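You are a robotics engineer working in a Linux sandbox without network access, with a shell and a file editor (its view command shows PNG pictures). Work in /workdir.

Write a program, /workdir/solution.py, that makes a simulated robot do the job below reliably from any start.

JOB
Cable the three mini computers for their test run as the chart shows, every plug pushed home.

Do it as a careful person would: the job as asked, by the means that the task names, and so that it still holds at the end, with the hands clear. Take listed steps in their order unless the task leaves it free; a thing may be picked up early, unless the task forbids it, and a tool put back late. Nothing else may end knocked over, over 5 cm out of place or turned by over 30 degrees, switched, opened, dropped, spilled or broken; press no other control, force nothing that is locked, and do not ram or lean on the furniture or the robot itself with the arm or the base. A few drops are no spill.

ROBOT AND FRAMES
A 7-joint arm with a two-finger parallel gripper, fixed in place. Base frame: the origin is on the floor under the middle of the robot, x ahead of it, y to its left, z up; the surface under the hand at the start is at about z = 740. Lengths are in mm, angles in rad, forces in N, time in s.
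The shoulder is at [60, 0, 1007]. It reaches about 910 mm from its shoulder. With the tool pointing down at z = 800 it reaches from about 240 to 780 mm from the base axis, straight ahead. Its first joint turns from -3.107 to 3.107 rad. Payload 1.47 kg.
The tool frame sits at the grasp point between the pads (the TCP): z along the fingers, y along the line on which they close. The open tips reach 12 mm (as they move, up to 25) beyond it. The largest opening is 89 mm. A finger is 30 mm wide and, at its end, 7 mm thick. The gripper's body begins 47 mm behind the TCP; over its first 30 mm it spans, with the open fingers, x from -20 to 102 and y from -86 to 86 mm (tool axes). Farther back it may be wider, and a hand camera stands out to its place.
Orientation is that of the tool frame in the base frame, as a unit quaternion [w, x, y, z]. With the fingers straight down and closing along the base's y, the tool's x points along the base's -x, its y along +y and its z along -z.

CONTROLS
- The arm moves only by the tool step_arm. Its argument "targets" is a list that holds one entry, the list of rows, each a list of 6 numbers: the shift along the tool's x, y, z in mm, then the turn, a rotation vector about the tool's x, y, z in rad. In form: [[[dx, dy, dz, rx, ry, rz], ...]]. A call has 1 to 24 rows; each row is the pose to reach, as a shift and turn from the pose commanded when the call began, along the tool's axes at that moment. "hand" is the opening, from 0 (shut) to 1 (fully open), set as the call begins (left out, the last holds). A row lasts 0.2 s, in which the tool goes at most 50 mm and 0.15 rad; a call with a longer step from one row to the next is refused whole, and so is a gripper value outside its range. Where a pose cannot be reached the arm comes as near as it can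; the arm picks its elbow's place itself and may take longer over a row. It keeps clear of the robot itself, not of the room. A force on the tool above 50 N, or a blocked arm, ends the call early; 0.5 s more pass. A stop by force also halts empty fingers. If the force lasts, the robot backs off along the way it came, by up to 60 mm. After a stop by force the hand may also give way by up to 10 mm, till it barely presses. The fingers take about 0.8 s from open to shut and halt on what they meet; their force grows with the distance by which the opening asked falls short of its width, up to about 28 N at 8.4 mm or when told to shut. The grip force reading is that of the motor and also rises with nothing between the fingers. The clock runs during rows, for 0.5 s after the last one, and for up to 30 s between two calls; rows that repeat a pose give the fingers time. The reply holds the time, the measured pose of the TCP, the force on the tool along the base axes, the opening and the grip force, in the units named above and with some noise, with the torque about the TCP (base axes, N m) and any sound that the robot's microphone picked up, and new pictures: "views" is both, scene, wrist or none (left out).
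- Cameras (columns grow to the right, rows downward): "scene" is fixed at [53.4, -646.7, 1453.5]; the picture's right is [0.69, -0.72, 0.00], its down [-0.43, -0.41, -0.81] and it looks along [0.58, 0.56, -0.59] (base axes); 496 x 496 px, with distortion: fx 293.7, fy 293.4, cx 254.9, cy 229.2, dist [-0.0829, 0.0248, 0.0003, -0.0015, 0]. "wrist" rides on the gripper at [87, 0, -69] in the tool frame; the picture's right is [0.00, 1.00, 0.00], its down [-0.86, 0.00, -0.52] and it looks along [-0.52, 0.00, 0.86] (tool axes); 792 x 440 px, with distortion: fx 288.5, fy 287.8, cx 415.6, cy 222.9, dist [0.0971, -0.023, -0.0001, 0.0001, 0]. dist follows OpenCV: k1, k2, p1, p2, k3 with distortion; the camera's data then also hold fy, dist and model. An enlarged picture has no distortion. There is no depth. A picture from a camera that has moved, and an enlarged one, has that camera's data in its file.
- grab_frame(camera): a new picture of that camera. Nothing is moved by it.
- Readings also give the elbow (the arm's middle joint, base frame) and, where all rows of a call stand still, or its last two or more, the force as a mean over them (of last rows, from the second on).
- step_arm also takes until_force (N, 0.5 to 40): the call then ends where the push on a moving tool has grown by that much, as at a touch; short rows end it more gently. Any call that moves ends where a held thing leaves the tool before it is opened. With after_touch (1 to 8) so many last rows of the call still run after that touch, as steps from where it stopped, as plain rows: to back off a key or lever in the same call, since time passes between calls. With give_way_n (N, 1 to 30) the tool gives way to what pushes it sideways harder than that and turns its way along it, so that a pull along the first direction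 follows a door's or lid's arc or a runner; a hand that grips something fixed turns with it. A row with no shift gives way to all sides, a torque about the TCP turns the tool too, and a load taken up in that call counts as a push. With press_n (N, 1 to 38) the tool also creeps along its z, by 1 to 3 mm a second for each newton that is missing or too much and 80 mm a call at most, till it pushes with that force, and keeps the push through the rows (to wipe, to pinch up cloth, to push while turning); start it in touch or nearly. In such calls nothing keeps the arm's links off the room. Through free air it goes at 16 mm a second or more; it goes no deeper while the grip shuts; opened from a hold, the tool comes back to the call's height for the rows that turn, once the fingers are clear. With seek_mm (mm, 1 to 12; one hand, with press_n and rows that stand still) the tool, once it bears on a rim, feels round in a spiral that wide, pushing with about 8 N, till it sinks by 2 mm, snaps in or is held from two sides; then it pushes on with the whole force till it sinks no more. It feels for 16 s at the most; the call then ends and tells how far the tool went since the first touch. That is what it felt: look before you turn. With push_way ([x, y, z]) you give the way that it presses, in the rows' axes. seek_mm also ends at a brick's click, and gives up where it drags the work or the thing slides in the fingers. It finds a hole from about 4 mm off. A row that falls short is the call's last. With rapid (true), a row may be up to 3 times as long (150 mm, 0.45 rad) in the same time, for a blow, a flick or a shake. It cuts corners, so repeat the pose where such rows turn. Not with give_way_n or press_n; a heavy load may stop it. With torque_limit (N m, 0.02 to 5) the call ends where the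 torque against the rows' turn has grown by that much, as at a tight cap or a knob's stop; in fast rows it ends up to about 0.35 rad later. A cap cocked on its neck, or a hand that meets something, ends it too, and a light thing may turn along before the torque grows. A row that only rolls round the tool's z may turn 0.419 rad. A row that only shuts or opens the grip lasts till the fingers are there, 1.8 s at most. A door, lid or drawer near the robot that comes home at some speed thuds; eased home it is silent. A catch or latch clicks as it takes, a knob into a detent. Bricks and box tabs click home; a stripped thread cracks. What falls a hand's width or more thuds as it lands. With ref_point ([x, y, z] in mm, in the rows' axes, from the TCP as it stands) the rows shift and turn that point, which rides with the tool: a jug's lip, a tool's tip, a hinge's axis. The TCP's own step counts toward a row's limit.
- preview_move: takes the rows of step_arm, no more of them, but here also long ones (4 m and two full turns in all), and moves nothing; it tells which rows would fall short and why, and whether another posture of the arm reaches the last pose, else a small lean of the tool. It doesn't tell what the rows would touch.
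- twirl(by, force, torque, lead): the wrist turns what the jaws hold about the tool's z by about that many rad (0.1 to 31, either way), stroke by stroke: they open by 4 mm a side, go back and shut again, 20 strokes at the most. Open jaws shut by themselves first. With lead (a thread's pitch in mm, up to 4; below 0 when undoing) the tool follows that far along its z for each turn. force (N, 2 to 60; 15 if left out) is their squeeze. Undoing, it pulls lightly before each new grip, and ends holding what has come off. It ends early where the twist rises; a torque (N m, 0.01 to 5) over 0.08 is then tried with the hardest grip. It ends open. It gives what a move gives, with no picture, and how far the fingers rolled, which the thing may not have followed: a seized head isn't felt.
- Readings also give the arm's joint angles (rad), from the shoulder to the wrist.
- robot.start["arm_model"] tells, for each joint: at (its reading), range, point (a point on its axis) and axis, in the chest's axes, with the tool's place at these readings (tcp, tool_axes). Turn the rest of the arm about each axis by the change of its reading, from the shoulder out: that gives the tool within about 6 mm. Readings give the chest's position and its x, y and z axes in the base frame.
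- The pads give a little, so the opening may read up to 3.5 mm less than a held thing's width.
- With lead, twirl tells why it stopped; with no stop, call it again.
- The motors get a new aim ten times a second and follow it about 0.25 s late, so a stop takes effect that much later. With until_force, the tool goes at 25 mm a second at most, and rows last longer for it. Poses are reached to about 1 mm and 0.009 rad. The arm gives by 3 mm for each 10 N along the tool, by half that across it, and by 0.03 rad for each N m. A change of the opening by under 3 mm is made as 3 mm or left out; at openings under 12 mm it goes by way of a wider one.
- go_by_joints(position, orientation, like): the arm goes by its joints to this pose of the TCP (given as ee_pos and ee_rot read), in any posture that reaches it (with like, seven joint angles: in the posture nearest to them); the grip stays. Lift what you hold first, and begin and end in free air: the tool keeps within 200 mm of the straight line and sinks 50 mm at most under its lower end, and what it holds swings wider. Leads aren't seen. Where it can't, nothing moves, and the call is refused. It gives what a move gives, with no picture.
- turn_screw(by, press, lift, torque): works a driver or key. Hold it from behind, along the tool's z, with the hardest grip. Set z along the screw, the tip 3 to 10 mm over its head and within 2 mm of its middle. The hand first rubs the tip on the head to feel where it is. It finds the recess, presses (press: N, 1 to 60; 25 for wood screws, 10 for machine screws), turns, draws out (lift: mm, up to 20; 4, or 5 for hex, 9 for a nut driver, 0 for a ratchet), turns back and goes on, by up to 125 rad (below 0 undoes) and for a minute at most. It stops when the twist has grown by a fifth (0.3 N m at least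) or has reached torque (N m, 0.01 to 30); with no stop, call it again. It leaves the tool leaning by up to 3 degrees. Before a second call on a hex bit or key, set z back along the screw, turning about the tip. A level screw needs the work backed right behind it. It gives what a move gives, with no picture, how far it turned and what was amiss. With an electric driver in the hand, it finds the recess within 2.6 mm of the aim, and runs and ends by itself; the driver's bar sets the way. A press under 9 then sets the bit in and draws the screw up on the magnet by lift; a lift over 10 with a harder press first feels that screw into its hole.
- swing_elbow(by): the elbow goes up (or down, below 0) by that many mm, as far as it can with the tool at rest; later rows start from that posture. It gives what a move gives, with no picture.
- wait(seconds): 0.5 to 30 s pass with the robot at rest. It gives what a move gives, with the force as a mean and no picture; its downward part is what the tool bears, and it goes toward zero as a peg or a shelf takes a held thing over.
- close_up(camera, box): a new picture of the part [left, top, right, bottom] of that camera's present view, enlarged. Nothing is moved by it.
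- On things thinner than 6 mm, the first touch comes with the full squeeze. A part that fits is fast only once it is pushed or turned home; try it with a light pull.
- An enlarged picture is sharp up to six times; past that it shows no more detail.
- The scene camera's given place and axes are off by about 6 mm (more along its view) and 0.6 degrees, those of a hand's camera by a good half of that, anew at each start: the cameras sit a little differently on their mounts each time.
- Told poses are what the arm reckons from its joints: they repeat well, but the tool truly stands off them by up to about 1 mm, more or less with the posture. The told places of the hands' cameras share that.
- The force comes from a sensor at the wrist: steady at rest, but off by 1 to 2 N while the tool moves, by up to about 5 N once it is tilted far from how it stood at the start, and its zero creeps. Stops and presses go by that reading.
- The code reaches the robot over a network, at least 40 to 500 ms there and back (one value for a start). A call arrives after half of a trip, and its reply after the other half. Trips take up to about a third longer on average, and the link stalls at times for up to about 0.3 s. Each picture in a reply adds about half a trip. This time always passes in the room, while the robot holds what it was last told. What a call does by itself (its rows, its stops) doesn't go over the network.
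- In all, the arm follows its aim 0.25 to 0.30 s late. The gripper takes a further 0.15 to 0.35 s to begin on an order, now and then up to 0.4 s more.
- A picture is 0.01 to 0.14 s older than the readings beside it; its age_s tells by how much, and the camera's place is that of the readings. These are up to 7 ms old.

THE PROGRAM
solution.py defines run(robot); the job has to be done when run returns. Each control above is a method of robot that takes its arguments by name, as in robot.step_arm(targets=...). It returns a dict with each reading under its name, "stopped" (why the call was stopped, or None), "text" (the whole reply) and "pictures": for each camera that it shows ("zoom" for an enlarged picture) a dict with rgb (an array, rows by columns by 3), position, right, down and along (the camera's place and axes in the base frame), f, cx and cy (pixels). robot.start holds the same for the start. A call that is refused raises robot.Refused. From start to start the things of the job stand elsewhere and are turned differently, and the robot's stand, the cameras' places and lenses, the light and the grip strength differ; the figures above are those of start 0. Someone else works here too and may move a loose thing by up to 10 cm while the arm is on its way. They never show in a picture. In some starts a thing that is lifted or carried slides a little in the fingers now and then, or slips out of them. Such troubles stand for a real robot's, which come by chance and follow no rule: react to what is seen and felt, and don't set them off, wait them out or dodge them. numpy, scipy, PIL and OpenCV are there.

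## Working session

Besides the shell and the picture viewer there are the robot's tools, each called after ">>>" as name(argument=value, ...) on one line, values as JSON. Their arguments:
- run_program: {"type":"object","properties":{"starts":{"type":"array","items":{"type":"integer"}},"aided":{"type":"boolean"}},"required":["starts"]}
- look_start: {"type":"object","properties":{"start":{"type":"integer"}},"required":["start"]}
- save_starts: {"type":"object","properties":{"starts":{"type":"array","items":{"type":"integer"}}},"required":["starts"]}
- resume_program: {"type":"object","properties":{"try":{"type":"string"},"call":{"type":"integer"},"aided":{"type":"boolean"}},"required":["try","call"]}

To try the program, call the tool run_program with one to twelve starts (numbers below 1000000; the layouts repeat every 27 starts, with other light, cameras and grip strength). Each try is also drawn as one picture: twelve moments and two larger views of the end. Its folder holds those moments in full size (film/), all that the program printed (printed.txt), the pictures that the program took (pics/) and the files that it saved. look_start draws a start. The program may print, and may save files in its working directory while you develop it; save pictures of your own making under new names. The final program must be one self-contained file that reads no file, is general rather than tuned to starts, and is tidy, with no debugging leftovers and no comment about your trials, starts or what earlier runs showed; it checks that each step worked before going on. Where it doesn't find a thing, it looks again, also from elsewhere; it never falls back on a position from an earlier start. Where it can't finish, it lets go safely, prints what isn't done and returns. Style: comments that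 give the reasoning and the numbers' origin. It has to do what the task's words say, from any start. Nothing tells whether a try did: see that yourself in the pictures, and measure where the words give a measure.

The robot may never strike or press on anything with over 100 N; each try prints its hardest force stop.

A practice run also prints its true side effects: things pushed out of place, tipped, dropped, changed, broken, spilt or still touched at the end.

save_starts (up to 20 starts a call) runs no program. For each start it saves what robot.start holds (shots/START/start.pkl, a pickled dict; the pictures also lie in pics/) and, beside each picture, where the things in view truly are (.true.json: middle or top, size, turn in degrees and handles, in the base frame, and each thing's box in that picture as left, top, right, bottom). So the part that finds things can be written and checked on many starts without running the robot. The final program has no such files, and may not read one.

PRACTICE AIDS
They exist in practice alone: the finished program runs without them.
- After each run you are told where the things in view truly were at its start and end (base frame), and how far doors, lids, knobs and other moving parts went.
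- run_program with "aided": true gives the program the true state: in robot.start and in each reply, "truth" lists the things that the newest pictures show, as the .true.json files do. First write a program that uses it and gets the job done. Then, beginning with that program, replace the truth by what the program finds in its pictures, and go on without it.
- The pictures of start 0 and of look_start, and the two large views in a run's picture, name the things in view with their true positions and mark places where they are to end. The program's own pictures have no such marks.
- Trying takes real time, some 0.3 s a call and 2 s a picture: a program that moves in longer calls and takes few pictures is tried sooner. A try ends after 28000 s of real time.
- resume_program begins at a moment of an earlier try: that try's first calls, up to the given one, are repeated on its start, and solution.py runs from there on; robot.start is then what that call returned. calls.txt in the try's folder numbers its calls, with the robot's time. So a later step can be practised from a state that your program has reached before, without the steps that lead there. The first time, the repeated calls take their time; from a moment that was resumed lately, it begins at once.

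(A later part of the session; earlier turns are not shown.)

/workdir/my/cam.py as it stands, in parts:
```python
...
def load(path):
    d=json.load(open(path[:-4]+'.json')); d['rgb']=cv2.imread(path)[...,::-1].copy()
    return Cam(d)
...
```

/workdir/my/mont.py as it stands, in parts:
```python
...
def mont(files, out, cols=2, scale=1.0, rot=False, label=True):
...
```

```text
truly, at the start (base frame, mm): yellow video lead middle [330.0, 327.0, 743.0]; yellow video plug middle [459.0, 337.0, 746.0], turned -95.0 degrees; yellow video plug middle [455.0, 295.0, 746.0], turned -95.0 degrees; red network lead middle [290.0, 107.0, 743.0]; red network plug middle [385.0, 181.0, 746.0], turned -62.0 degrees; red network plug middle [405.0, 144.0, 746.0], turned -62.0 degrees; green network lead middle [415.0, 130.0, 744.0]; green network plug middle [528.0, 164.0, 746.0], turned -80.0 degrees; green network plug middle [536.0, 123.0, 746.0], turned -80.0 degrees; blue network lead middle [315.0, -57.0, 743.0]; blue network plug middle [431.0, -22.0, 746.0], turned -83.0 degrees; blue network plug middle [436.0, -64.0, 746.0], turned -83.0 degrees; black power lead middle [404.0, -102.0, 743.0]; black power plug middle [525.0, -112.0, 746.0], turned -126.0 degrees; black power plug middle [500.0, -146.0, 746.0], turned -126.0 degrees; black power lead middle [349.0, -221.0, 743.0]
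truly, at the end (base frame, mm): yellow video lead middle [330.0, 327.0, 743.0]; yellow video plug middle [459.0, 337.0, 746.0], turned -95.0 degrees; yellow video plug middle [455.0, 295.0, 746.0], turned -95.0 degrees; red network lead middle [290.0, 107.0, 743.0]; red network plug middle [385.0, 181.0, 746.0], turned -62.0 degrees; red network plug middle [405.0, 144.0, 746.0], turned -62.0 degrees; green network lead middle [415.0, 130.0, 744.0]; green network plug middle [528.0, 164.0, 746.0], turned -80.0 degrees; green network plug middle [536.0, 123.0, 746.0], turned -80.0 degrees; blue network lead middle [315.0, -57.0, 743.0]; blue network plug middle [431.0, -22.0, 746.0], turned -83.0 degrees; blue network plug middle [436.0, -64.0, 746.0], turned -83.0 degrees; black power lead middle [404.0, -102.0, 743.0]; black power plug middle [525.0, -112.0, 746.0], turned -126.0 degrees; black power plug middle [500.0, -146.0, 746.0], turned -126.0 degrees; black power lead middle [349.0, -221.0, 743.0]
float64(300.4462246135032), np.float64(-243.05210031801138), 900] [-0.7 -0.6 -0.5] [-2.059, -0.88, 1.136, 2.524, 0.827, 1.234, 1.674] None
survey [np.float64(480.4462246135032), np.float64(-243.05210031801138), 900] [ 0.6 -0.7  0. ] [-2.379, -0.838, 1.583, 2.021, 0.892, 1.264, 1.995] None
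survey [np.float64(480.4462246135032), np.float64(-393.0521003180114), 900] [-1.2  0.3 -1.1] [-2.958, -0.906, 1.815, 1.637, 0.901, 1.34, 1.861] None
survey [np.float64(300.4462246135032), np.float64(-393.0521003180114), 900] [ 0.4 -0.1  0.2] [-2.772, -0.75, 1.538, 2.122, 0.822, 1.199, 1.52] None
cal [np.float64(490.90806675372176), np.float64(156.94789968198862), np.float64(901.1774322615543)] [0.6 0.2 0.8] [-0.321, -0.211, 0.702, 2.613, -0.255, 0.232, -2.501] None
cal [np.float64(527.7182055959934), np.float64(192.93721362064264), np.float64(914.7630781644326)] [-0.7 -0.1 -0.1] [-0.438, 0.185, 0.969, 2.101, -0.569, 0.908, -1.576] None
cal [np.float64(553.9462246135032), np.float64(156.94789968198862), np.float64(925.7)] [0.9 0.2 0. ] [-0.648, 0.382, 1.068, 1.897, -0.37, 1.084, -2.573] None
cal [np.float64(518.5733599636811), np.float64(97.92307670309468), np.float64(901.8571239811372)] [ 0.2 -0.5 -0.3] [-1.606, 0.567, 1.677, 2.471, -0.274, 0.443, -2.983] None
cal [np.float64(518.5733599636811), np.float64(215.97272266088254), np.float64(901.8571239811372)] [-0.3  0.1  0.3] [-1.468, -0.478, 1.998, 2.032, -0.129, 0.916, -2.417] None
survey [np.float64(480.4462246135032), np.float64(356.9478996819886), 900] [ 0.1  0.2 -0.1] [-1.756, -0.452, 2.351, 1.792, 0.367, 1.052, -2.683] None
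survey [np.float64(300.4462246135032), np.float64(356.9478996819886), 900] [-0.2 -0.  -0.3] [-1.262, 0.072, 2.25, 2.297, -0.073, 0.892, -2.107] None
survey [np.float64(300.4462246135032), np.float64(206.94789968198862), 900] [ 0.3 -0.4 -0.8] [-1.653, 0.593, 2.389, 2.648, -0.469, 1.005, -2.046] None
survey [np.float64(480.4462246135032), np.float64(206.94789968198862), 900] [0.5 0.4 0.1] [-1.471, -0.236, 1.878, 2.145, 0.286, 0.942, -2.899] None
survey [np.float64(480.4462246135032), np.float64(56.94789968198861), 900] [-0.2 -0.1  0.2] [-1.632, 0.286, 1.813, 2.306, -0.349, 0.935, -2.74] None
survey [np.float64(300.4462246135032), np.float64(56.94789968198861), 900] [ 0.3 -0.  -0.2] [-2.192, 0.942, 2.456, 2.829, -0.585, 1.197, -2.403] None
shut [np.float64(270.4462246135032), 80.10000000000001, 900] [-0.5  0.4 -0.5] [-2.173, 1.021, 2.559, 2.897, -0.524, 1.227, -2.309] None
table [269.9, 80.9, 767.9]

start 24: the program ran to its end; ended at 73 s after 29 calls; force stops 0; side effects: none; picture: runs/007_start24/film.png
truly, at the start (base frame, mm): yellow video lead middle [436.0, 346.0, 743.0]; yellow video plug middle [556.0, 298.0, 746.0], turned -121.0 degrees; yellow video plug middle [534.0, 262.0, 746.0], turned -121.0 degrees; red network lead middle [388.0, 227.0, 743.0]; red network plug middle [503.0, 190.0, 746.0], turned -118.0 degrees; red network plug middle [483.0, 153.0, 746.0], turned -118.0 degrees; green network lead middle [499.0, 147.0, 747.0]; green network plug middle [616.0, 172.0, 746.0], turned -87.0 degrees; green network plug middle [618.0, 130.0, 746.0], turned -87.0 degrees; blue network lead middle [441.0, 64.0, 743.0]; blue network plug middle [551.0, 14.0, 746.0], turned -124.0 degrees; blue network plug middle [528.0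, -20.0, 746.0], turned -124.0 degrees; black power lead middle [449.0, -205.0, 743.0]; black power plug middle [551.0, -142.0, 746.0], turned -68.0 degrees; black power plug middle [566.0, -181.0, 746.0], turned -68.0 degrees; black power lead middle [457.0, -287.0, 743.0]
truly, at the end (base frame, mm): yellow video lead middle [436.0, 346.0, 743.0]; yellow video plug middle [556.0, 298.0, 746.0], turned -121.0 degrees; yellow video plug middle [534.0, 262.0, 746.0], turned -121.0 degrees; red network lead middle [388.0, 227.0, 743.0]; red network plug middle [503.0, 190.0, 746.0], turned -118.0 degrees; red network plug middle [483.0, 153.0, 746.0], turned -118.0 degrees; green network lead middle [499.0, 147.0, 747.0]; green network plug middle [616.0, 172.0, 746.0], turned -87.0 degrees; blue network lead middle [441.0, 64.0, 743.0]; blue network plug middle [551.0, 14.0, 746.0], turned -124.0 degrees; blue network plug middle [528.0, -20.0, 746.0], turned -124.0 degrees; black power lead middle [449.0, -205.0, 743.0]; black power plug middle [551.0, -142.0, 746.0], turned -68.0 degrees; black power plug middle [566.0, -181.0, 746.0], turned -68.0 degrees; black power lead middle [457.0, -287.0, 743.0]; black power plug middle [571.0, -252.0, 746.0], turned -83.0 degrees
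7.30238395636275), np.float64(-240.96620400455896), 900] [-1.  -0.4  0.4] [-2.227, -0.974, 1.347, 2.274, 0.976, 1.342, 1.784] None
survey [np.float64(577.3023839563627), np.float64(-240.96620400455896), 900] [ 0.1  0.2 -0.8] [-2.602, -1.033, 1.684, 1.637, 1.031, 1.442, 2.114] None
survey [np.float64(577.3023839563627), np.float64(-390.96620400455896), 900] [ 0.3 11.   0.1] [-3.061, -1.237, 1.621, 1.23, 1.243, 1.635, 1.99] None
survey [np.float64(397.30238395636275), np.float64(-390.96620400455896), 900] [-0.1 -0.2  0.2] [-2.84, -1.173, 1.471, 1.871, 1.164, 1.539, 1.555] None
cal [np.float64(587.7642260965813), np.float64(159.03379599544104), np.float64(901.1774322615543)] [-0.3 -0.2  0.7] [-0.15, 0.136, 0.442, 2.267, -0.628, 0.323, -2.307] None
cal [np.float64(624.5743649388529), np.float64(195.02310993409503), np.float64(914.7630781644326)] [ 0.   0.1 -0.5] [0.072, 0.408, 0.403, 1.737, -0.527, 0.958, -1.716] None
cal [np.float64(650.8023839563627), np.float64(159.03379599544104), np.float64(925.7)] [-0.  -0.4  0.2] [-0.159, 0.581, 0.567, 1.452, -0.318, 1.197, -2.693] None
cal [np.float64(615.4295193065407), np.float64(100.0089730165471), np.float64(901.8571239811372)] [ 0.9 -0.   0.5] [-1.079, 0.578, 1.229, 2.108, -0.197, 0.518, -3.056] None
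cal [np.float64(615.4295193065407), np.float64(218.058618974335), np.float64(901.8571239811372)] [-0.8  0.   0.5] [0.044, 0.579, 0.66, 1.613, -0.929, 1.279, -2.051] None
survey [np.float64(577.3023839563627), np.float64(359.03379599544104), 900] [ 0.6  0.5 -0.1] [0.049, 0.771, 0.834, 1.367, -0.576, 1.25, -2.224] None
survey [np.float64(397.30238395636275), np.float64(359.03379599544104), 900] [-0.7 -0.4  0. ] [-0.216, 0.305, 1.101, 2.056, -0.333, 0.969, -2.082] None
survey [np.float64(397.30238395636275), np.float64(209.03379599544104), 900] [-0.  -0.   0.3] [-0.511, -0.291, 1.03, 2.396, 0.316, 0.93, -2.838] None
survey [np.float64(577.3023839563627), np.float64(209.03379599544104), 900] [ 0.3 -0.1 -0.2] [-0.382, 0.527, 0.915, 1.759, -0.468, 1.089, -2.45] None
survey [np.float64(577.3023839563627), np.float64(59.033795995441025), 900] [-1.  -0.8  0.2] [-0.742, 0.374, 0.942, 1.939, -0.358, 1.007, -2.773] None
survey [np.float64(397.30238395636275), np.float64(59.033795995441025), 900] [ 0.2  0.5 -0.4] [-0.087, -0.354, 0.257, 2.59, 0.112, 0.897, -3.053] None
shut [np.float64(367.30238395636275), 101.76666666666667, 900] [-0.5  0.3  0.5] [-0.003, -0.44, 0.319, 2.648, 0.169, 0.92, -2.962] None
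table [367.1, 101.8, 768.3]
```

```bash
cd /workdir; ls; ls my runs; cat my/base.py my/kin.py my/cam.py my/mont.py; cat solution.py
```

```text
my
pics
runs
shots
solution.py
start0
my:
a.png
b.png
base.py
cam.py
kin.py
mont.py
scene_m0.png
scene_m1.png
wrist_m0.png
wrist_m1.png
wrist_m2.png
wrist_m3.png

runs:
002_start1
004_start0
005_start0
006_start0
007_start10
007_start12
007_start13
007_start18
007_start20
007_start22
007_start23
007_start24
007_start25
007_start3
007_start4
007_start8
import numpy as np, cv2, pickle, time
from scipy.spatial.transform import Rotation as Rot

def qmat(q):
    return Rot.from_quat([q[1], q[2], q[3], q[0]]).as_matrix()

def tool_rot(yaw=0.0, tilt=0.0, roll=0.0):
    R0 = np.diag([-1.0, 1.0, -1.0])
    return Rot.from_euler('ZYX', [yaw, -tilt, roll]).as_matrix() @ R0

class Arm:
    def __init__(s, robot):
        s.r = robot; s.last = robot.start
    @property
    def p(s): return np.array(s.last['ee_pos'], float)
    @property
    def R(s): return qmat(s.last['ee_rot'])
    def rows(s, p, R, step=40., rstep=0.12):
        d = s.R.T @ (np.array(p, float) - s.p)
        w = Rot.from_matrix(s.R.T @ R).as_rotvec()
        n = int(max(1, np.ceil(np.linalg.norm(d) / step), np.ceil(np.linalg.norm(w) / rstep)))
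        return [[*map(float, d * k / n), *map(float, w * k / n)] for k in range(1, n + 1)]
    def go(s, p, R=None, step=40., hold=1, **kw):
        R = s.R if R is None else R
        while True:
            rows = s.rows(p, R, step)
            if len(rows) + hold <= 24:
                s.last = s.r.step_arm(targets=[rows + rows[-1:] * hold], **kw)
                return s.last
            s.last = s.r.step_arm(targets=[rows[:20]], **{k: v for k, v in kw.items() if k != 'views'})
            if s.last['stopped']: return s.last
    def hand(s, mm, **kw):
        s.last = s.r.step_arm(targets=[[[0] * 6]], hand=float(np.clip(mm / 89., 0, 1)), **kw)
        return s.last
import numpy as np
from scipy.spatial.transform import Rotation as Rot
class Kin:
    def __init__(s,start):
        m=start['arm_model']; s.at=np.array(m['at']); s.lo,s.hi=np.array(m['range']).T
        C=np.array(start['chest axes']).T; o=np.array(start['chest position'])
        s.pt=np.array(m['point'])@C.T+o; s.ax=np.array(m['axis'])@C.T; s.ax/=np.linalg.norm(s.ax,axis=1)[:,None]
        s.tcp=C@m['tcp']+o; s.R=C@np.array(m['tool_axes']).T
    def fk(s,q):
        R=np.eye(3); t=np.zeros(3); P=[];A=[]
        Q=Rot.from_rotvec(s.ax*(q-s.at)[:,None]).as_matrix()
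        for k in range(7):
            P.append(R@s.pt[k]+t); A.append(R@s.ax[k])
            t=t+R@(s.pt[k]-Q[k]@s.pt[k]); R=R@Q[k]
        return R@s.tcp+t,R@s.R,np.array(P),np.array(A)
    def ik(s,p,R,q,margin=0.05,n=80):
        q=np.array(q,float); lo=s.lo+margin; hi=s.hi-margin
        for _ in range(n):
            t,T,P,A=s.fk(q)
            e=np.r_[p-t,200*Rot.from_matrix(R@T.T).as_rotvec()]
            if np.linalg.norm(e)<0.3: return q
            J=np.vstack([np.cross(A,t-P).T,200*A.T])
            free=np.ones(7)
            for _ in range(3):
                Jf=J*free
                dq=Jf.T@np.linalg.solve(Jf@Jf.T+25*np.eye(6),e)
                bad=((q<=lo)&(dq<0))|((q>=hi)&(dq>0))
                if not bad.any(): break
                free[bad]=0
            q=np.clip(q+dq*min(1,0.3/(abs(dq).max()+1e-9)),lo,hi)
        return None
import json, numpy as np, cv2
def load(path):
    d=json.load(open(path[:-4]+'.json')); d['rgb']=cv2.imread(path)[...,::-1].copy()
    return Cam(d)
class Cam:
    def __init__(s,d):
        s.rgb=d['rgb']; s.p=np.array(d['position'],float)
        R=np.array([d['right'],d['down'],d['along']],float)
        u,_,v=np.linalg.svd(R); s.R=u@v
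        s.f=d['f']; s.fy=d.get('fy',d['f']); s.cx=d['cx']; s.cy=d['cy']; s.dist=np.array(d.get('dist',[0]*5),float)
    def proj(s,P):
        c=(np.asarray(P,float)-s.p)@s.R.T
        z=np.maximum(c[...,2],1e-3)
        x,y=c[...,0]/z,c[...,1]/z
        k1,k2,p1,p2,k3=s.dist; r2=x*x+y*y; g=1+r2*(k1+r2*(k2+r2*k3))
        xd=x*g+2*p1*x*y+p2*(r2+2*x*x); yd=y*g+p1*(r2+2*y*y)+2*p2*x*y
        uv=np.stack([s.f*xd+s.cx,s.fy*yd+s.cy],-1)
        uv[(r2>2.6)|(c[...,2]<1)]=-1e4
        return uv
    def ray(s,uv):
        uv=np.asarray(uv,float)
        K=np.array([[s.f,0,s.cx],[0,s.fy,s.cy],[0,0,1]])
        n=cv2.undistortPoints(uv.reshape(-1,1,2),K,s.dist).reshape(uv.shape)
        d=np.concatenate([n,np.ones(n.shape[:-1]+(1,))],-1)@s.R
        return d/np.linalg.norm(d,axis=-1,keepdims=True)
    def onz(s,uv,z):
        d=s.ray(uv); return s.p+d*((z-s.p[2])/d[...,2:3])
    def onx(s,uv,x):
        d=s.ray(uv); return s.p+d*((x-s.p[0])/d[...,0:1])
    def sample(s,P):
        uv=s.proj(P).astype(np.float32)
        return cv2.remap(s.rgb,uv[...,0],uv[...,1],cv2.INTER_LINEAR)
def tri(cams,uvs):
    A=np.zeros((3,3));b=np.zeros(3)
    for c,uv in zip(cams,uvs):
        d=c.ray(np.array(uv,float)); M=np.eye(3)-np.outer(d,d); A+=M;b+=M@c.p
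    return np.linalg.solve(A,b)
import sys, cv2, numpy as np, os
def mont(files, out, cols=2, scale=1.0, rot=False, label=True):
    ims=[]
    for f in files:
        im=cv2.imread(f) if isinstance(f,str) else f
        if rot: im=im[::-1,::-1].copy()
        if scale!=1: im=cv2.resize(im,None,fx=scale,fy=scale,interpolation=cv2.INTER_AREA)
        if label and isinstance(f,str): cv2.putText(im,os.path.basename(f)[:-4],(3,14),0,0.5,(255,0,255),1)
        ims.append(im)
    H=max(i.shape[0] for i in ims); W=max(i.shape[1] for i in ims)
    rows=(len(ims)+cols-1)//cols
    M=np.zeros((rows*H,cols*W,3),np.uint8)
    for k,i in enumerate(ims): M[k//cols*H:k//cols*H+i.shape[0],k%cols*W:k%cols*W+i.shape[1]]=i
    cv2.imwrite(out,M)
if __name__=='__main__':
    mont(sys.argv[4:],sys.argv[1],int(sys.argv[2]),float(sys.argv[3]))
import numpy as np, cv2, pickle, time
from scipy.spatial.transform import Rotation as Rot

def qmat(q):
    return Rot.from_quat([q[1], q[2], q[3], q[0]]).as_matrix()

def tool_rot(yaw=0.0, tilt=0.0, roll=0.0):
    R0 = np.diag([-1.0, 1.0, -1.0])
    return Rot.from_euler('ZYX', [yaw, -tilt, roll]).as_matrix() @ R0

class Arm:
    def __init__(s, robot):
        s.r = robot; s.last = robot.start
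    @property
    def p(s): return np.array(s.last['ee_pos'], float)
    @property
    def R(s): return qmat(s.last['ee_rot'])
    def rows(s, p, R, step=40., rstep=0.12):
        d = s.R.T @ (np.array(p, float) - s.p)
        w = Rot.from_matrix(s.R.T @ R).as_rotvec()
        n = int(max(1, np.ceil(np.linalg.norm(d) / step), np.ceil(np.linalg.norm(w) / rstep)))
        return [[*map(float, d * k / n), *map(float, w * k / n)] for k in range(1, n + 1)]
    def go(s, p, R=None, step=40., hold=1, **kw):
        R = s.R if R is None else R
        while True:
            rows = s.rows(p, R, step)
            if len(rows) + hold <= 24:
                s.last = s.r.step_arm(targets=[rows + rows[-1:] * hold], **kw)
                return s.last
            s.last = s.r.step_arm(targets=[rows[:20]], **{k: v for k, v in kw.items() if k != 'views'})
            if s.last['stopped']: return s.last
    def hand(s, mm, **kw):
        s.last = s.r.step_arm(targets=[[[0] * 6]], hand=float(np.clip(mm / 89., 0, 1)), **kw)
        return s.last
import numpy as np
from scipy.spatial.transform import Rotation as Rot
class Kin:
    def __init__(s,start):
        m=start['arm_model']; s.at=np.array(m['at']); s.lo,s.hi=np.array(m['range']).T
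        C=np.array(start['chest axes']).T; o=np.array(start['chest position'])
        s.pt=np.array(m['point'])@C.T+o; s.ax=np.array(m['axis'])@C.T; s.ax/=np.linalg.norm(s.ax,axis=1)[:,None]
        s.tcp=C@m['tcp']+o; s.R=C@np.array(m['tool_axes']).T
    def fk(s,q):
        R=np.eye(3); t=np.zeros(3); P=[];A=[]
        Q=Rot.from_rotvec(s.ax*(q-s.at)[:,None]).as_matrix()
        for k in range(7):
            P.append(R@s.pt[k]+t); A.append(R@s.ax[k])
            t=t+R@(s.pt[k]-Q[k]@s.pt[k]); R=R@Q[k]
        return R@s.tcp+t,R@s.R,np.array(P),np.array(A)
    def ik(s,p,R,q,margin=0.05,n=80):
        q=np.array(q,float); lo=s.lo+margin; hi=s.hi-margin
        for _ in range(n):
            t,T,P,A=s.fk(q)
            e=np.r_[p-t,200*Rot.from_matrix(R@T.T).as_rotvec()]
            if np.linalg.norm(e)<0.3: return q
            J=np.vstack([np.cross(A,t-P).T,200*A.T])
            free=np.ones(7)
            for _ in range(3):
                Jf=J*free
                dq=Jf.T@np.linalg.solve(Jf@Jf.T+25*np.eye(6),e)
                bad=((q<=lo)&(dq<0))|((q>=hi)&(dq>0))
                if not bad.any(): break
                free[bad]=0
            q=np.clip(q+dq*min(1,0.3/(abs(dq).max()+1e-9)),lo,hi)
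        return None
def run(robot):
    a = Arm(robot); K = Kin(robot.start)
    def jgo(sg, p, R):
        phi = np.arctan2(p[1], p[0])
        seed = np.array([phi + 0.6 * sg, 0.6, -0.7 * sg, 1.9, 0.5 * sg, 0.9, 2.6 * sg])
        q = K.ik(np.array(p), R, seed)
        x, y, z, w = Rot.from_matrix(R).as_quat()
        a.last = robot.go_by_joints(position=list(map(float, p)), orientation=[w, x, y, z], like=list(map(float, q)))
    log = []
    def shot(tag, p, R, **kw):
        r = a.go(p, R, views='wrist', hold=2, **kw)
        log.append((tag, {k: v for k, v in r.items()}))
        print(tag, p, (a.p - p).round(1), r['joint angles'], r['stopped'])
    sg = np.sign(a.last['joint angles'][6])
    shot('over', [380, 0, 1000], tool_rot(0, 0.6))
    pic = a.last['pictures']['wrist']
    T = [t for t in robot.start['truth'] + a.last['truth'] if 'plug' in t['name']]
    # rough rail place from the green box
    hsv = cv2.cvtColor(pic['rgb'], cv2.COLOR_RGB2HSV)
    m = ((hsv[..., 0] > 45) & (hsv[..., 0] < 85) & (hsv[..., 1] > 90)).astype(np.uint8); m[270:] = 0
    m = cv2.morphologyEx(m, cv2.MORPH_OPEN, np.ones((7, 7), np.uint8))
    n, l, st, ce = cv2.connectedComponentsWithStats(m); k = 1 + np.argmax(st[1:, 4])
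    u, v = st[k, 0] + st[k, 2] / 2, st[k, 1]
    d = pic['along'] + pic['right'] * (u - pic['cx']) / pic['f'] + pic['down'] * (v - pic['cy']) / pic['f']
    G = pic['position'] + d * (767 - pic['position'][2]) / d[2]; fx, gy = G[:2]; print('green', G)
    def aim(target, dist, yaw, tilt, roll=0):
        R = tool_rot(yaw, tilt, roll)
        look = R @ [-0.45, 0, 0.89]
        return list(np.array(target) - dist * look - R @ [87, 0, -69]), R
    def side(s):
        if np.sign(a.last['joint angles'][6]) != s:
            a.go([430, 0, 950], tool_rot()); jgo(s, [430, -100 * s, 950], tool_rot())
    for s in (sg, -sg):
        side(s)
        y0 = gy + (200 if s < 0 else -130)
        for yaw, tilt, roll, dist in ((0, 0.5, 0, 230), (0.7 * s, 0.3, 0, 230), (0, 0.0, 0, 230), (0, 0.3, 0.45, 230), (0, 0.3, -0.45, 230)):
            p, R = aim([fx, y0, 790], dist, yaw, tilt, roll); shot('cal', p, R)
        ys = (400, 250, 100) if s < 0 else (-50, -200, -350)
        for j, y in enumerate(ys):
            for x in ((fx - 60, fx - 240) if j % 2 == 0 else (fx - 240, fx - 60)):
                shot('survey', [x - 30, np.clip(gy + y, -420, 420), 900], tool_rot())
    shot('shut', [fx - 300, 100 * -a.last['joint angles'][6] / 3, 900], tool_rot(), hand=0)
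    a.go(a.p * [1, 1, 0] + [0, 0, 780]); r = a.go(a.p - [0, 0, 25], step=2, hold=0, until_force=3); print('table', r['ee_pos'])
    a.go(a.p + [0, 0, 100])
    pickle.dump((robot.start, log), open('log.pkl', 'wb'))
```

View /workdir/start0/pics/000_scene.png

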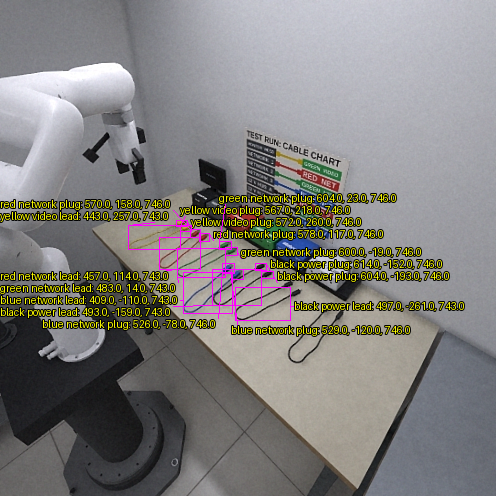

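```bash
cd /workdir; ls runs/007_start10 runs/007_start10/pics | head -60; python -c "
import pickle
s,log=pickle.load(open('runs/007_start10/log.pkl','rb'))
print(s.keys())
for t,r in log[:2]:
    print(t,r.keys()); print({k:v for k,v in r['pictures']['wrist'].items() if k!='rgb'})
print(log[1][1]['truth'][:3])
print(log[1][1]['text'][:800])
"; tail -5 runs/007_start10/printed.txt
```

```text
runs/007_start10:
calls.txt
film
film.png
log.pkl
pics
printed.txt
solution.py

runs/007_start10/pics:
000_scene.json
000_scene.png
000_wrist.json
000_wrist.png
001_wrist.json
001_wrist.png
002_wrist.json
002_wrist.png
003_wrist.json
003_wrist.png
005_wrist.json
005_wrist.png
006_wrist.json
006_wrist.png
007_wrist.json
007_wrist.png
009_wrist.json
009_wrist.png
010_wrist.json
010_wrist.png
011_wrist.json
011_wrist.png
013_wrist.json
013_wrist.png
014_wrist.json
014_wrist.png
015_wrist.json
015_wrist.png
020_wrist.json
020_wrist.png
021_wrist.json
021_wrist.png
022_wrist.json
022_wrist.png
024_wrist.json
024_wrist.png
025_wrist.json
025_wrist.png
027_wrist.json
027_wrist.png
028_wrist.json
028_wrist.png
029_wrist.json
029_wrist.png
031_wrist.json
031_wrist.png
032_wrist.json
032_wrist.png
033_wrist.json
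033_wrist.png
dict_keys(['stopped', 'text', 'clock', 'ee_pos', 'ee_rot', 'force', 'torque', 'opening', 'finger_force', 'joint angles', 'elbow', 'chest position', 'chest axes', 'truth', 'pictures', 'arm_model'])
over dict_keys(['stopped', 'text', 'clock', 'ee_pos', 'ee_rot', 'force', 'mean force', 'torque', 'opening', 'finger_force', 'joint angles', 'elbow', "joints allow a turn about the tool's z of", 'chest position', 'chest axes', 'truth', 'pictures'])
{'position': array([ 2.6980e+02, -4.0000e-01,  1.0072e+03]), 'right': array([-0.0018,  1.    ,  0.0012]), 'down': array([ 4.131e-01, -4.000e-04,  9.106e-01]), 'along': array([ 0.9106,  0.0021, -0.4131]), 'f': 288.5, 'cx': 415.6, 'cy': 222.9, 'fy': 287.8, 'dist': array([ 0.0971, -0.023 , -0.0001,  0.0001,  0.    ]), 'model': 'radial', 'age_s': 0.035}
cal dict_keys(['stopped', 'text', 'clock', 'ee_pos', 'ee_rot', 'force', 'mean force', 'torque', 'opening', 'finger_force', 'joint angles', 'elbow', "joints allow a turn about the tool's z of", 'chest position', 'chest axes', 'truth', 'pictures'])
{'position': array([375.1, 156.7, 918.6]), 'right': array([ 0.0052,  1.    , -0.005 ]), 'down': array([0.5058, 0.0017, 0.8627]), 'along': array([ 0.8627, -0.0071, -0.5057]), 'f': 288.5, 'cx': 415.6, 'cy': 222.9, 'fy': 287.8, 'dist': array([ 0.0971, -0.023 , -0.0001,  0.0001,  0.    ]), 'model': 'radial', 'age_s': 0.036}
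[{'name': 'yellow video lead', 'centre': [346.0, 251.0, 743.0], 'corners': [[260.0, 211.0, 742.0], [275.0, 189.0, 742.0], [447.0, 289.0, 746.0], [424.0, 325.0, 746.0]], 'top_z': 746.0}, {'name': 'yellow video plug', 'centre': [443.0, 337.0, 746.0], 'size': [21.0, 12.0, 48.0], 'yaw': -57.0, 'tilt': 90, 'foot_top_z': [740.0, 752.0]}, {'name': 'yellow video plug', 'centre': [465.0, 301.0, 746.0], 'size': [21.0, 12.0, 48.0], 'yaw': -57.0, 'tilt': 90, 'foot_top_z': [740.0, 752.0]}]
clock: 4.6
ee_pos: [483.8, 156.0, 900.0]
ee_rot: [0.246, 0.002, 0.969, -0.002]
force: [0.1, 0.0, 0.6]
mean force: [0.7, 0.61, 0.26]
torque: [-0.01, 0.05, 0.0]
opening: 88.8
finger_force: 0.0
joint angles: [1.665, -0.545, -1.244, 2.525, -1.286, 0.709, -1.792]
elbow: [122.0, -132.1, 1265.9]
joints allow a turn about the tool's z of: [5.061, -1.222]
chest position: [-0.1, -0.1, 1007.0]
chest axes: [[1.0, 0.0, 0.0], [0.0, 1.0, 0.0], [0.0, 0.0, 1.0]]
survey [np.float64(472.99993693922534), np.float64(-243.50794334844895), 900] [0.4 0.  0.6] [0.686, 0.36, -1.306, 2.096, 0.424, 0.988, 2.297] None
survey [np.float64(472.99993693922534), np.float64(-393.507943348449), 900] [-0.2  0.5 -0.3] [0.051, 0.642, -1.026, 1.688, 0.597, 1.162, 2.002] None
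survey [np.float64(292.99993693922534), np.float64(-393.507943348449), 900] [ 0.4 -0.8  0.6] [0.358, 0.284, -1.45, 2.183, 0.342, 0.949, 1.848] None
shut [np.float64(262.99993693922534), -61.6, 900] [-0.2  0.2  0.6] [1.918, 1.342, -2.334, 2.885, 0.785, 1.52, 2.101] None
table [262.8, -61.1, 765.0]
```

```bash
cd /workdir/my; cat > show7.py <<'E'
import pickle,sys,cv2,numpy as np
from mont import mont
s,log=pickle.load(open(f'../runs/007_start{sys.argv[1]}/log.pkl','rb'))
tag=sys.argv[2]
ims=[r['pictures']['wrist']['rgb'][...,::-1].copy() for t,r in log if t in tag.split(',')]
mont(ims,'a.png',cols=int(sys.argv[3]),scale=float(sys.argv[4]))
E
python show7.py 10 over,cal 3 0.8
```

```text
(no output)
```

View /workdir/my/a.png

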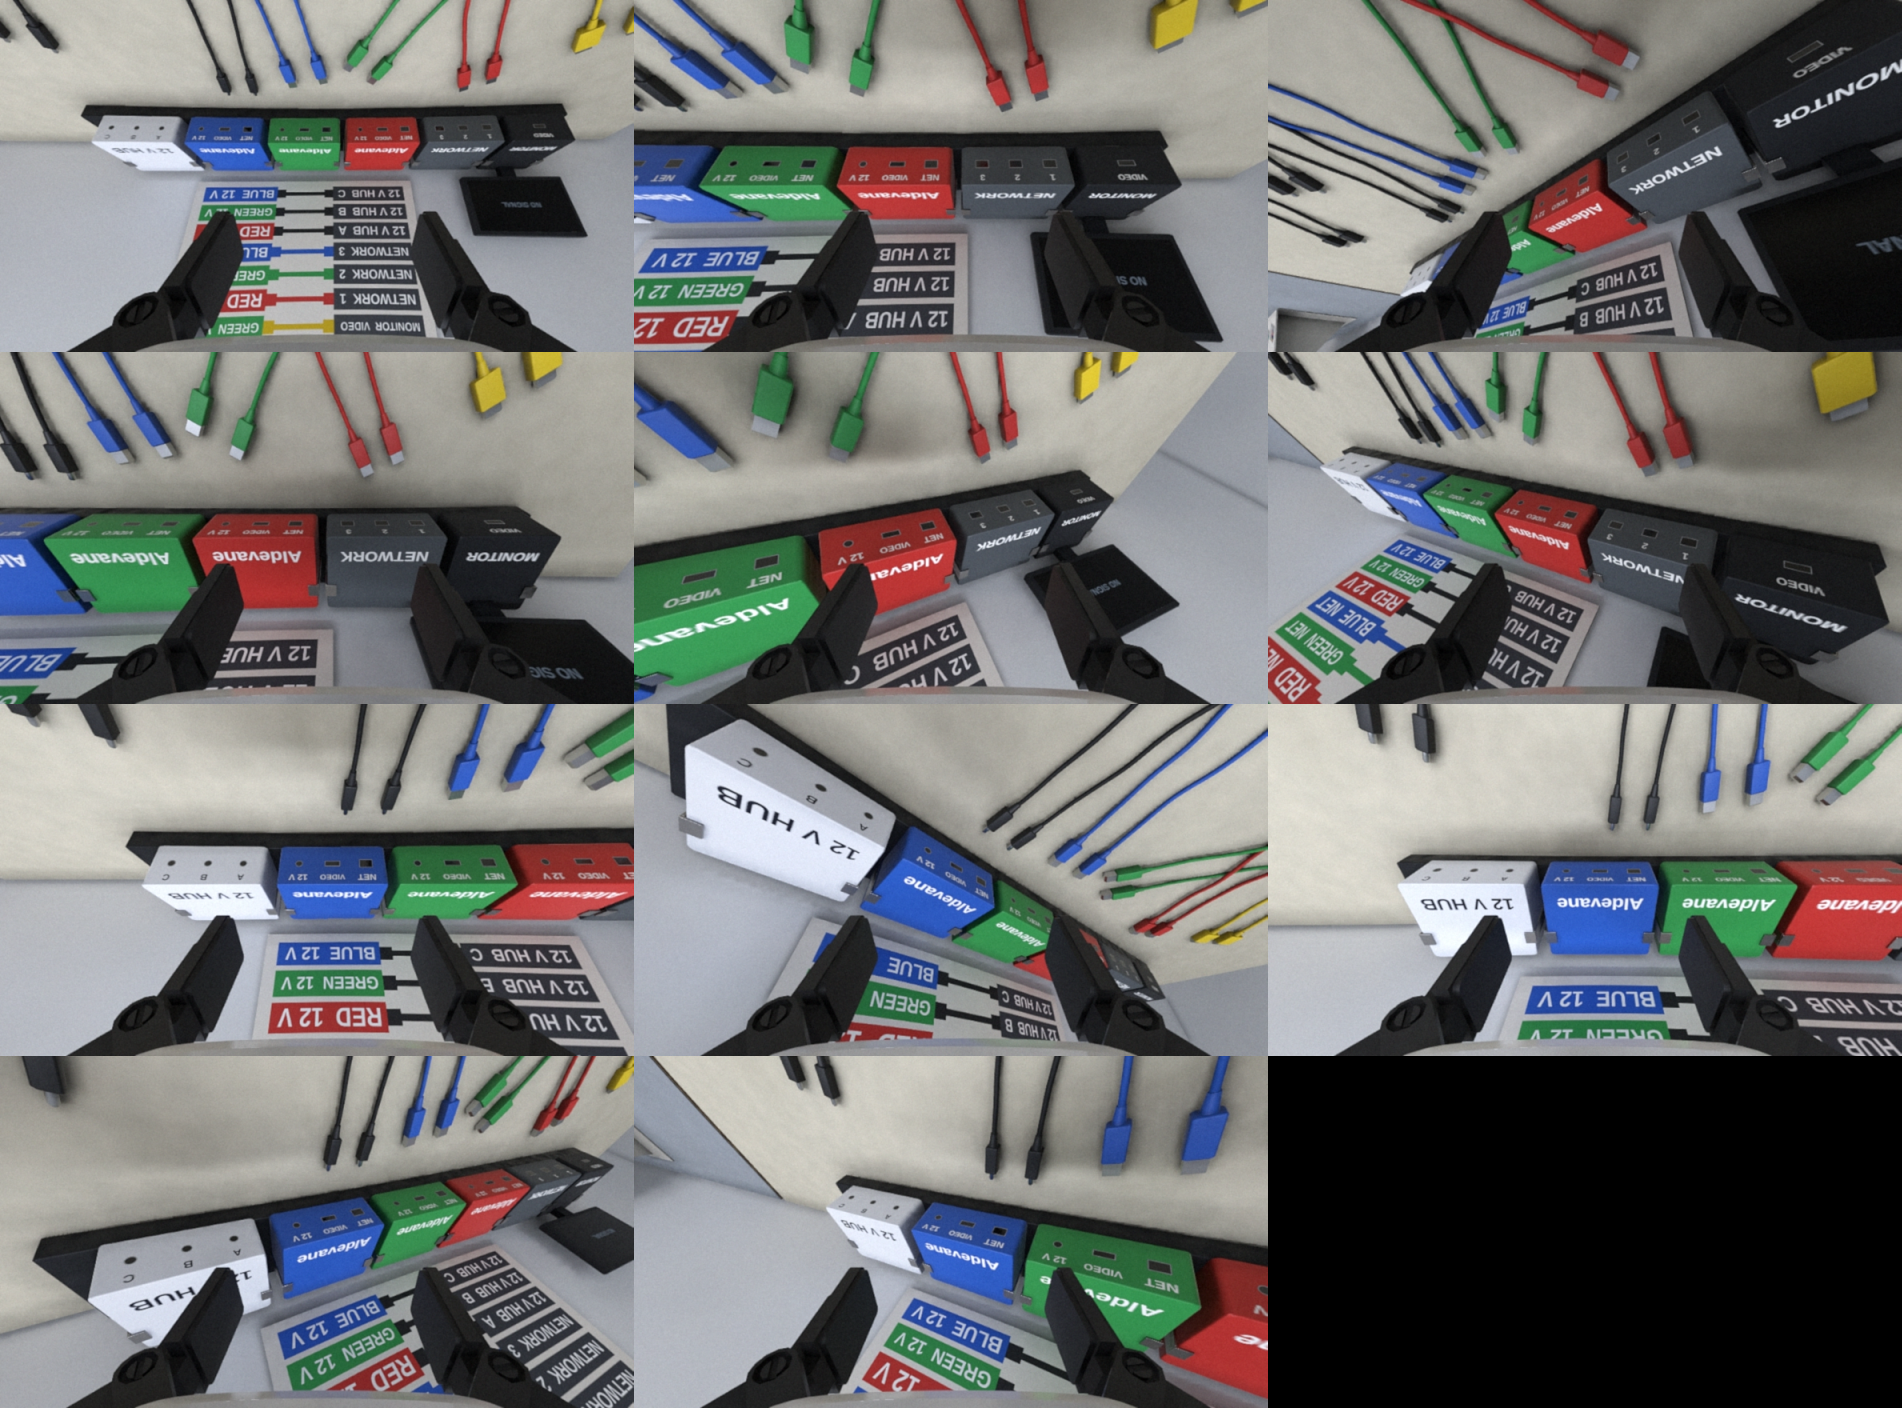

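```bash
cd /workdir/my; python show7.py 10 survey 3 0.8
```

```text
(no output)
```

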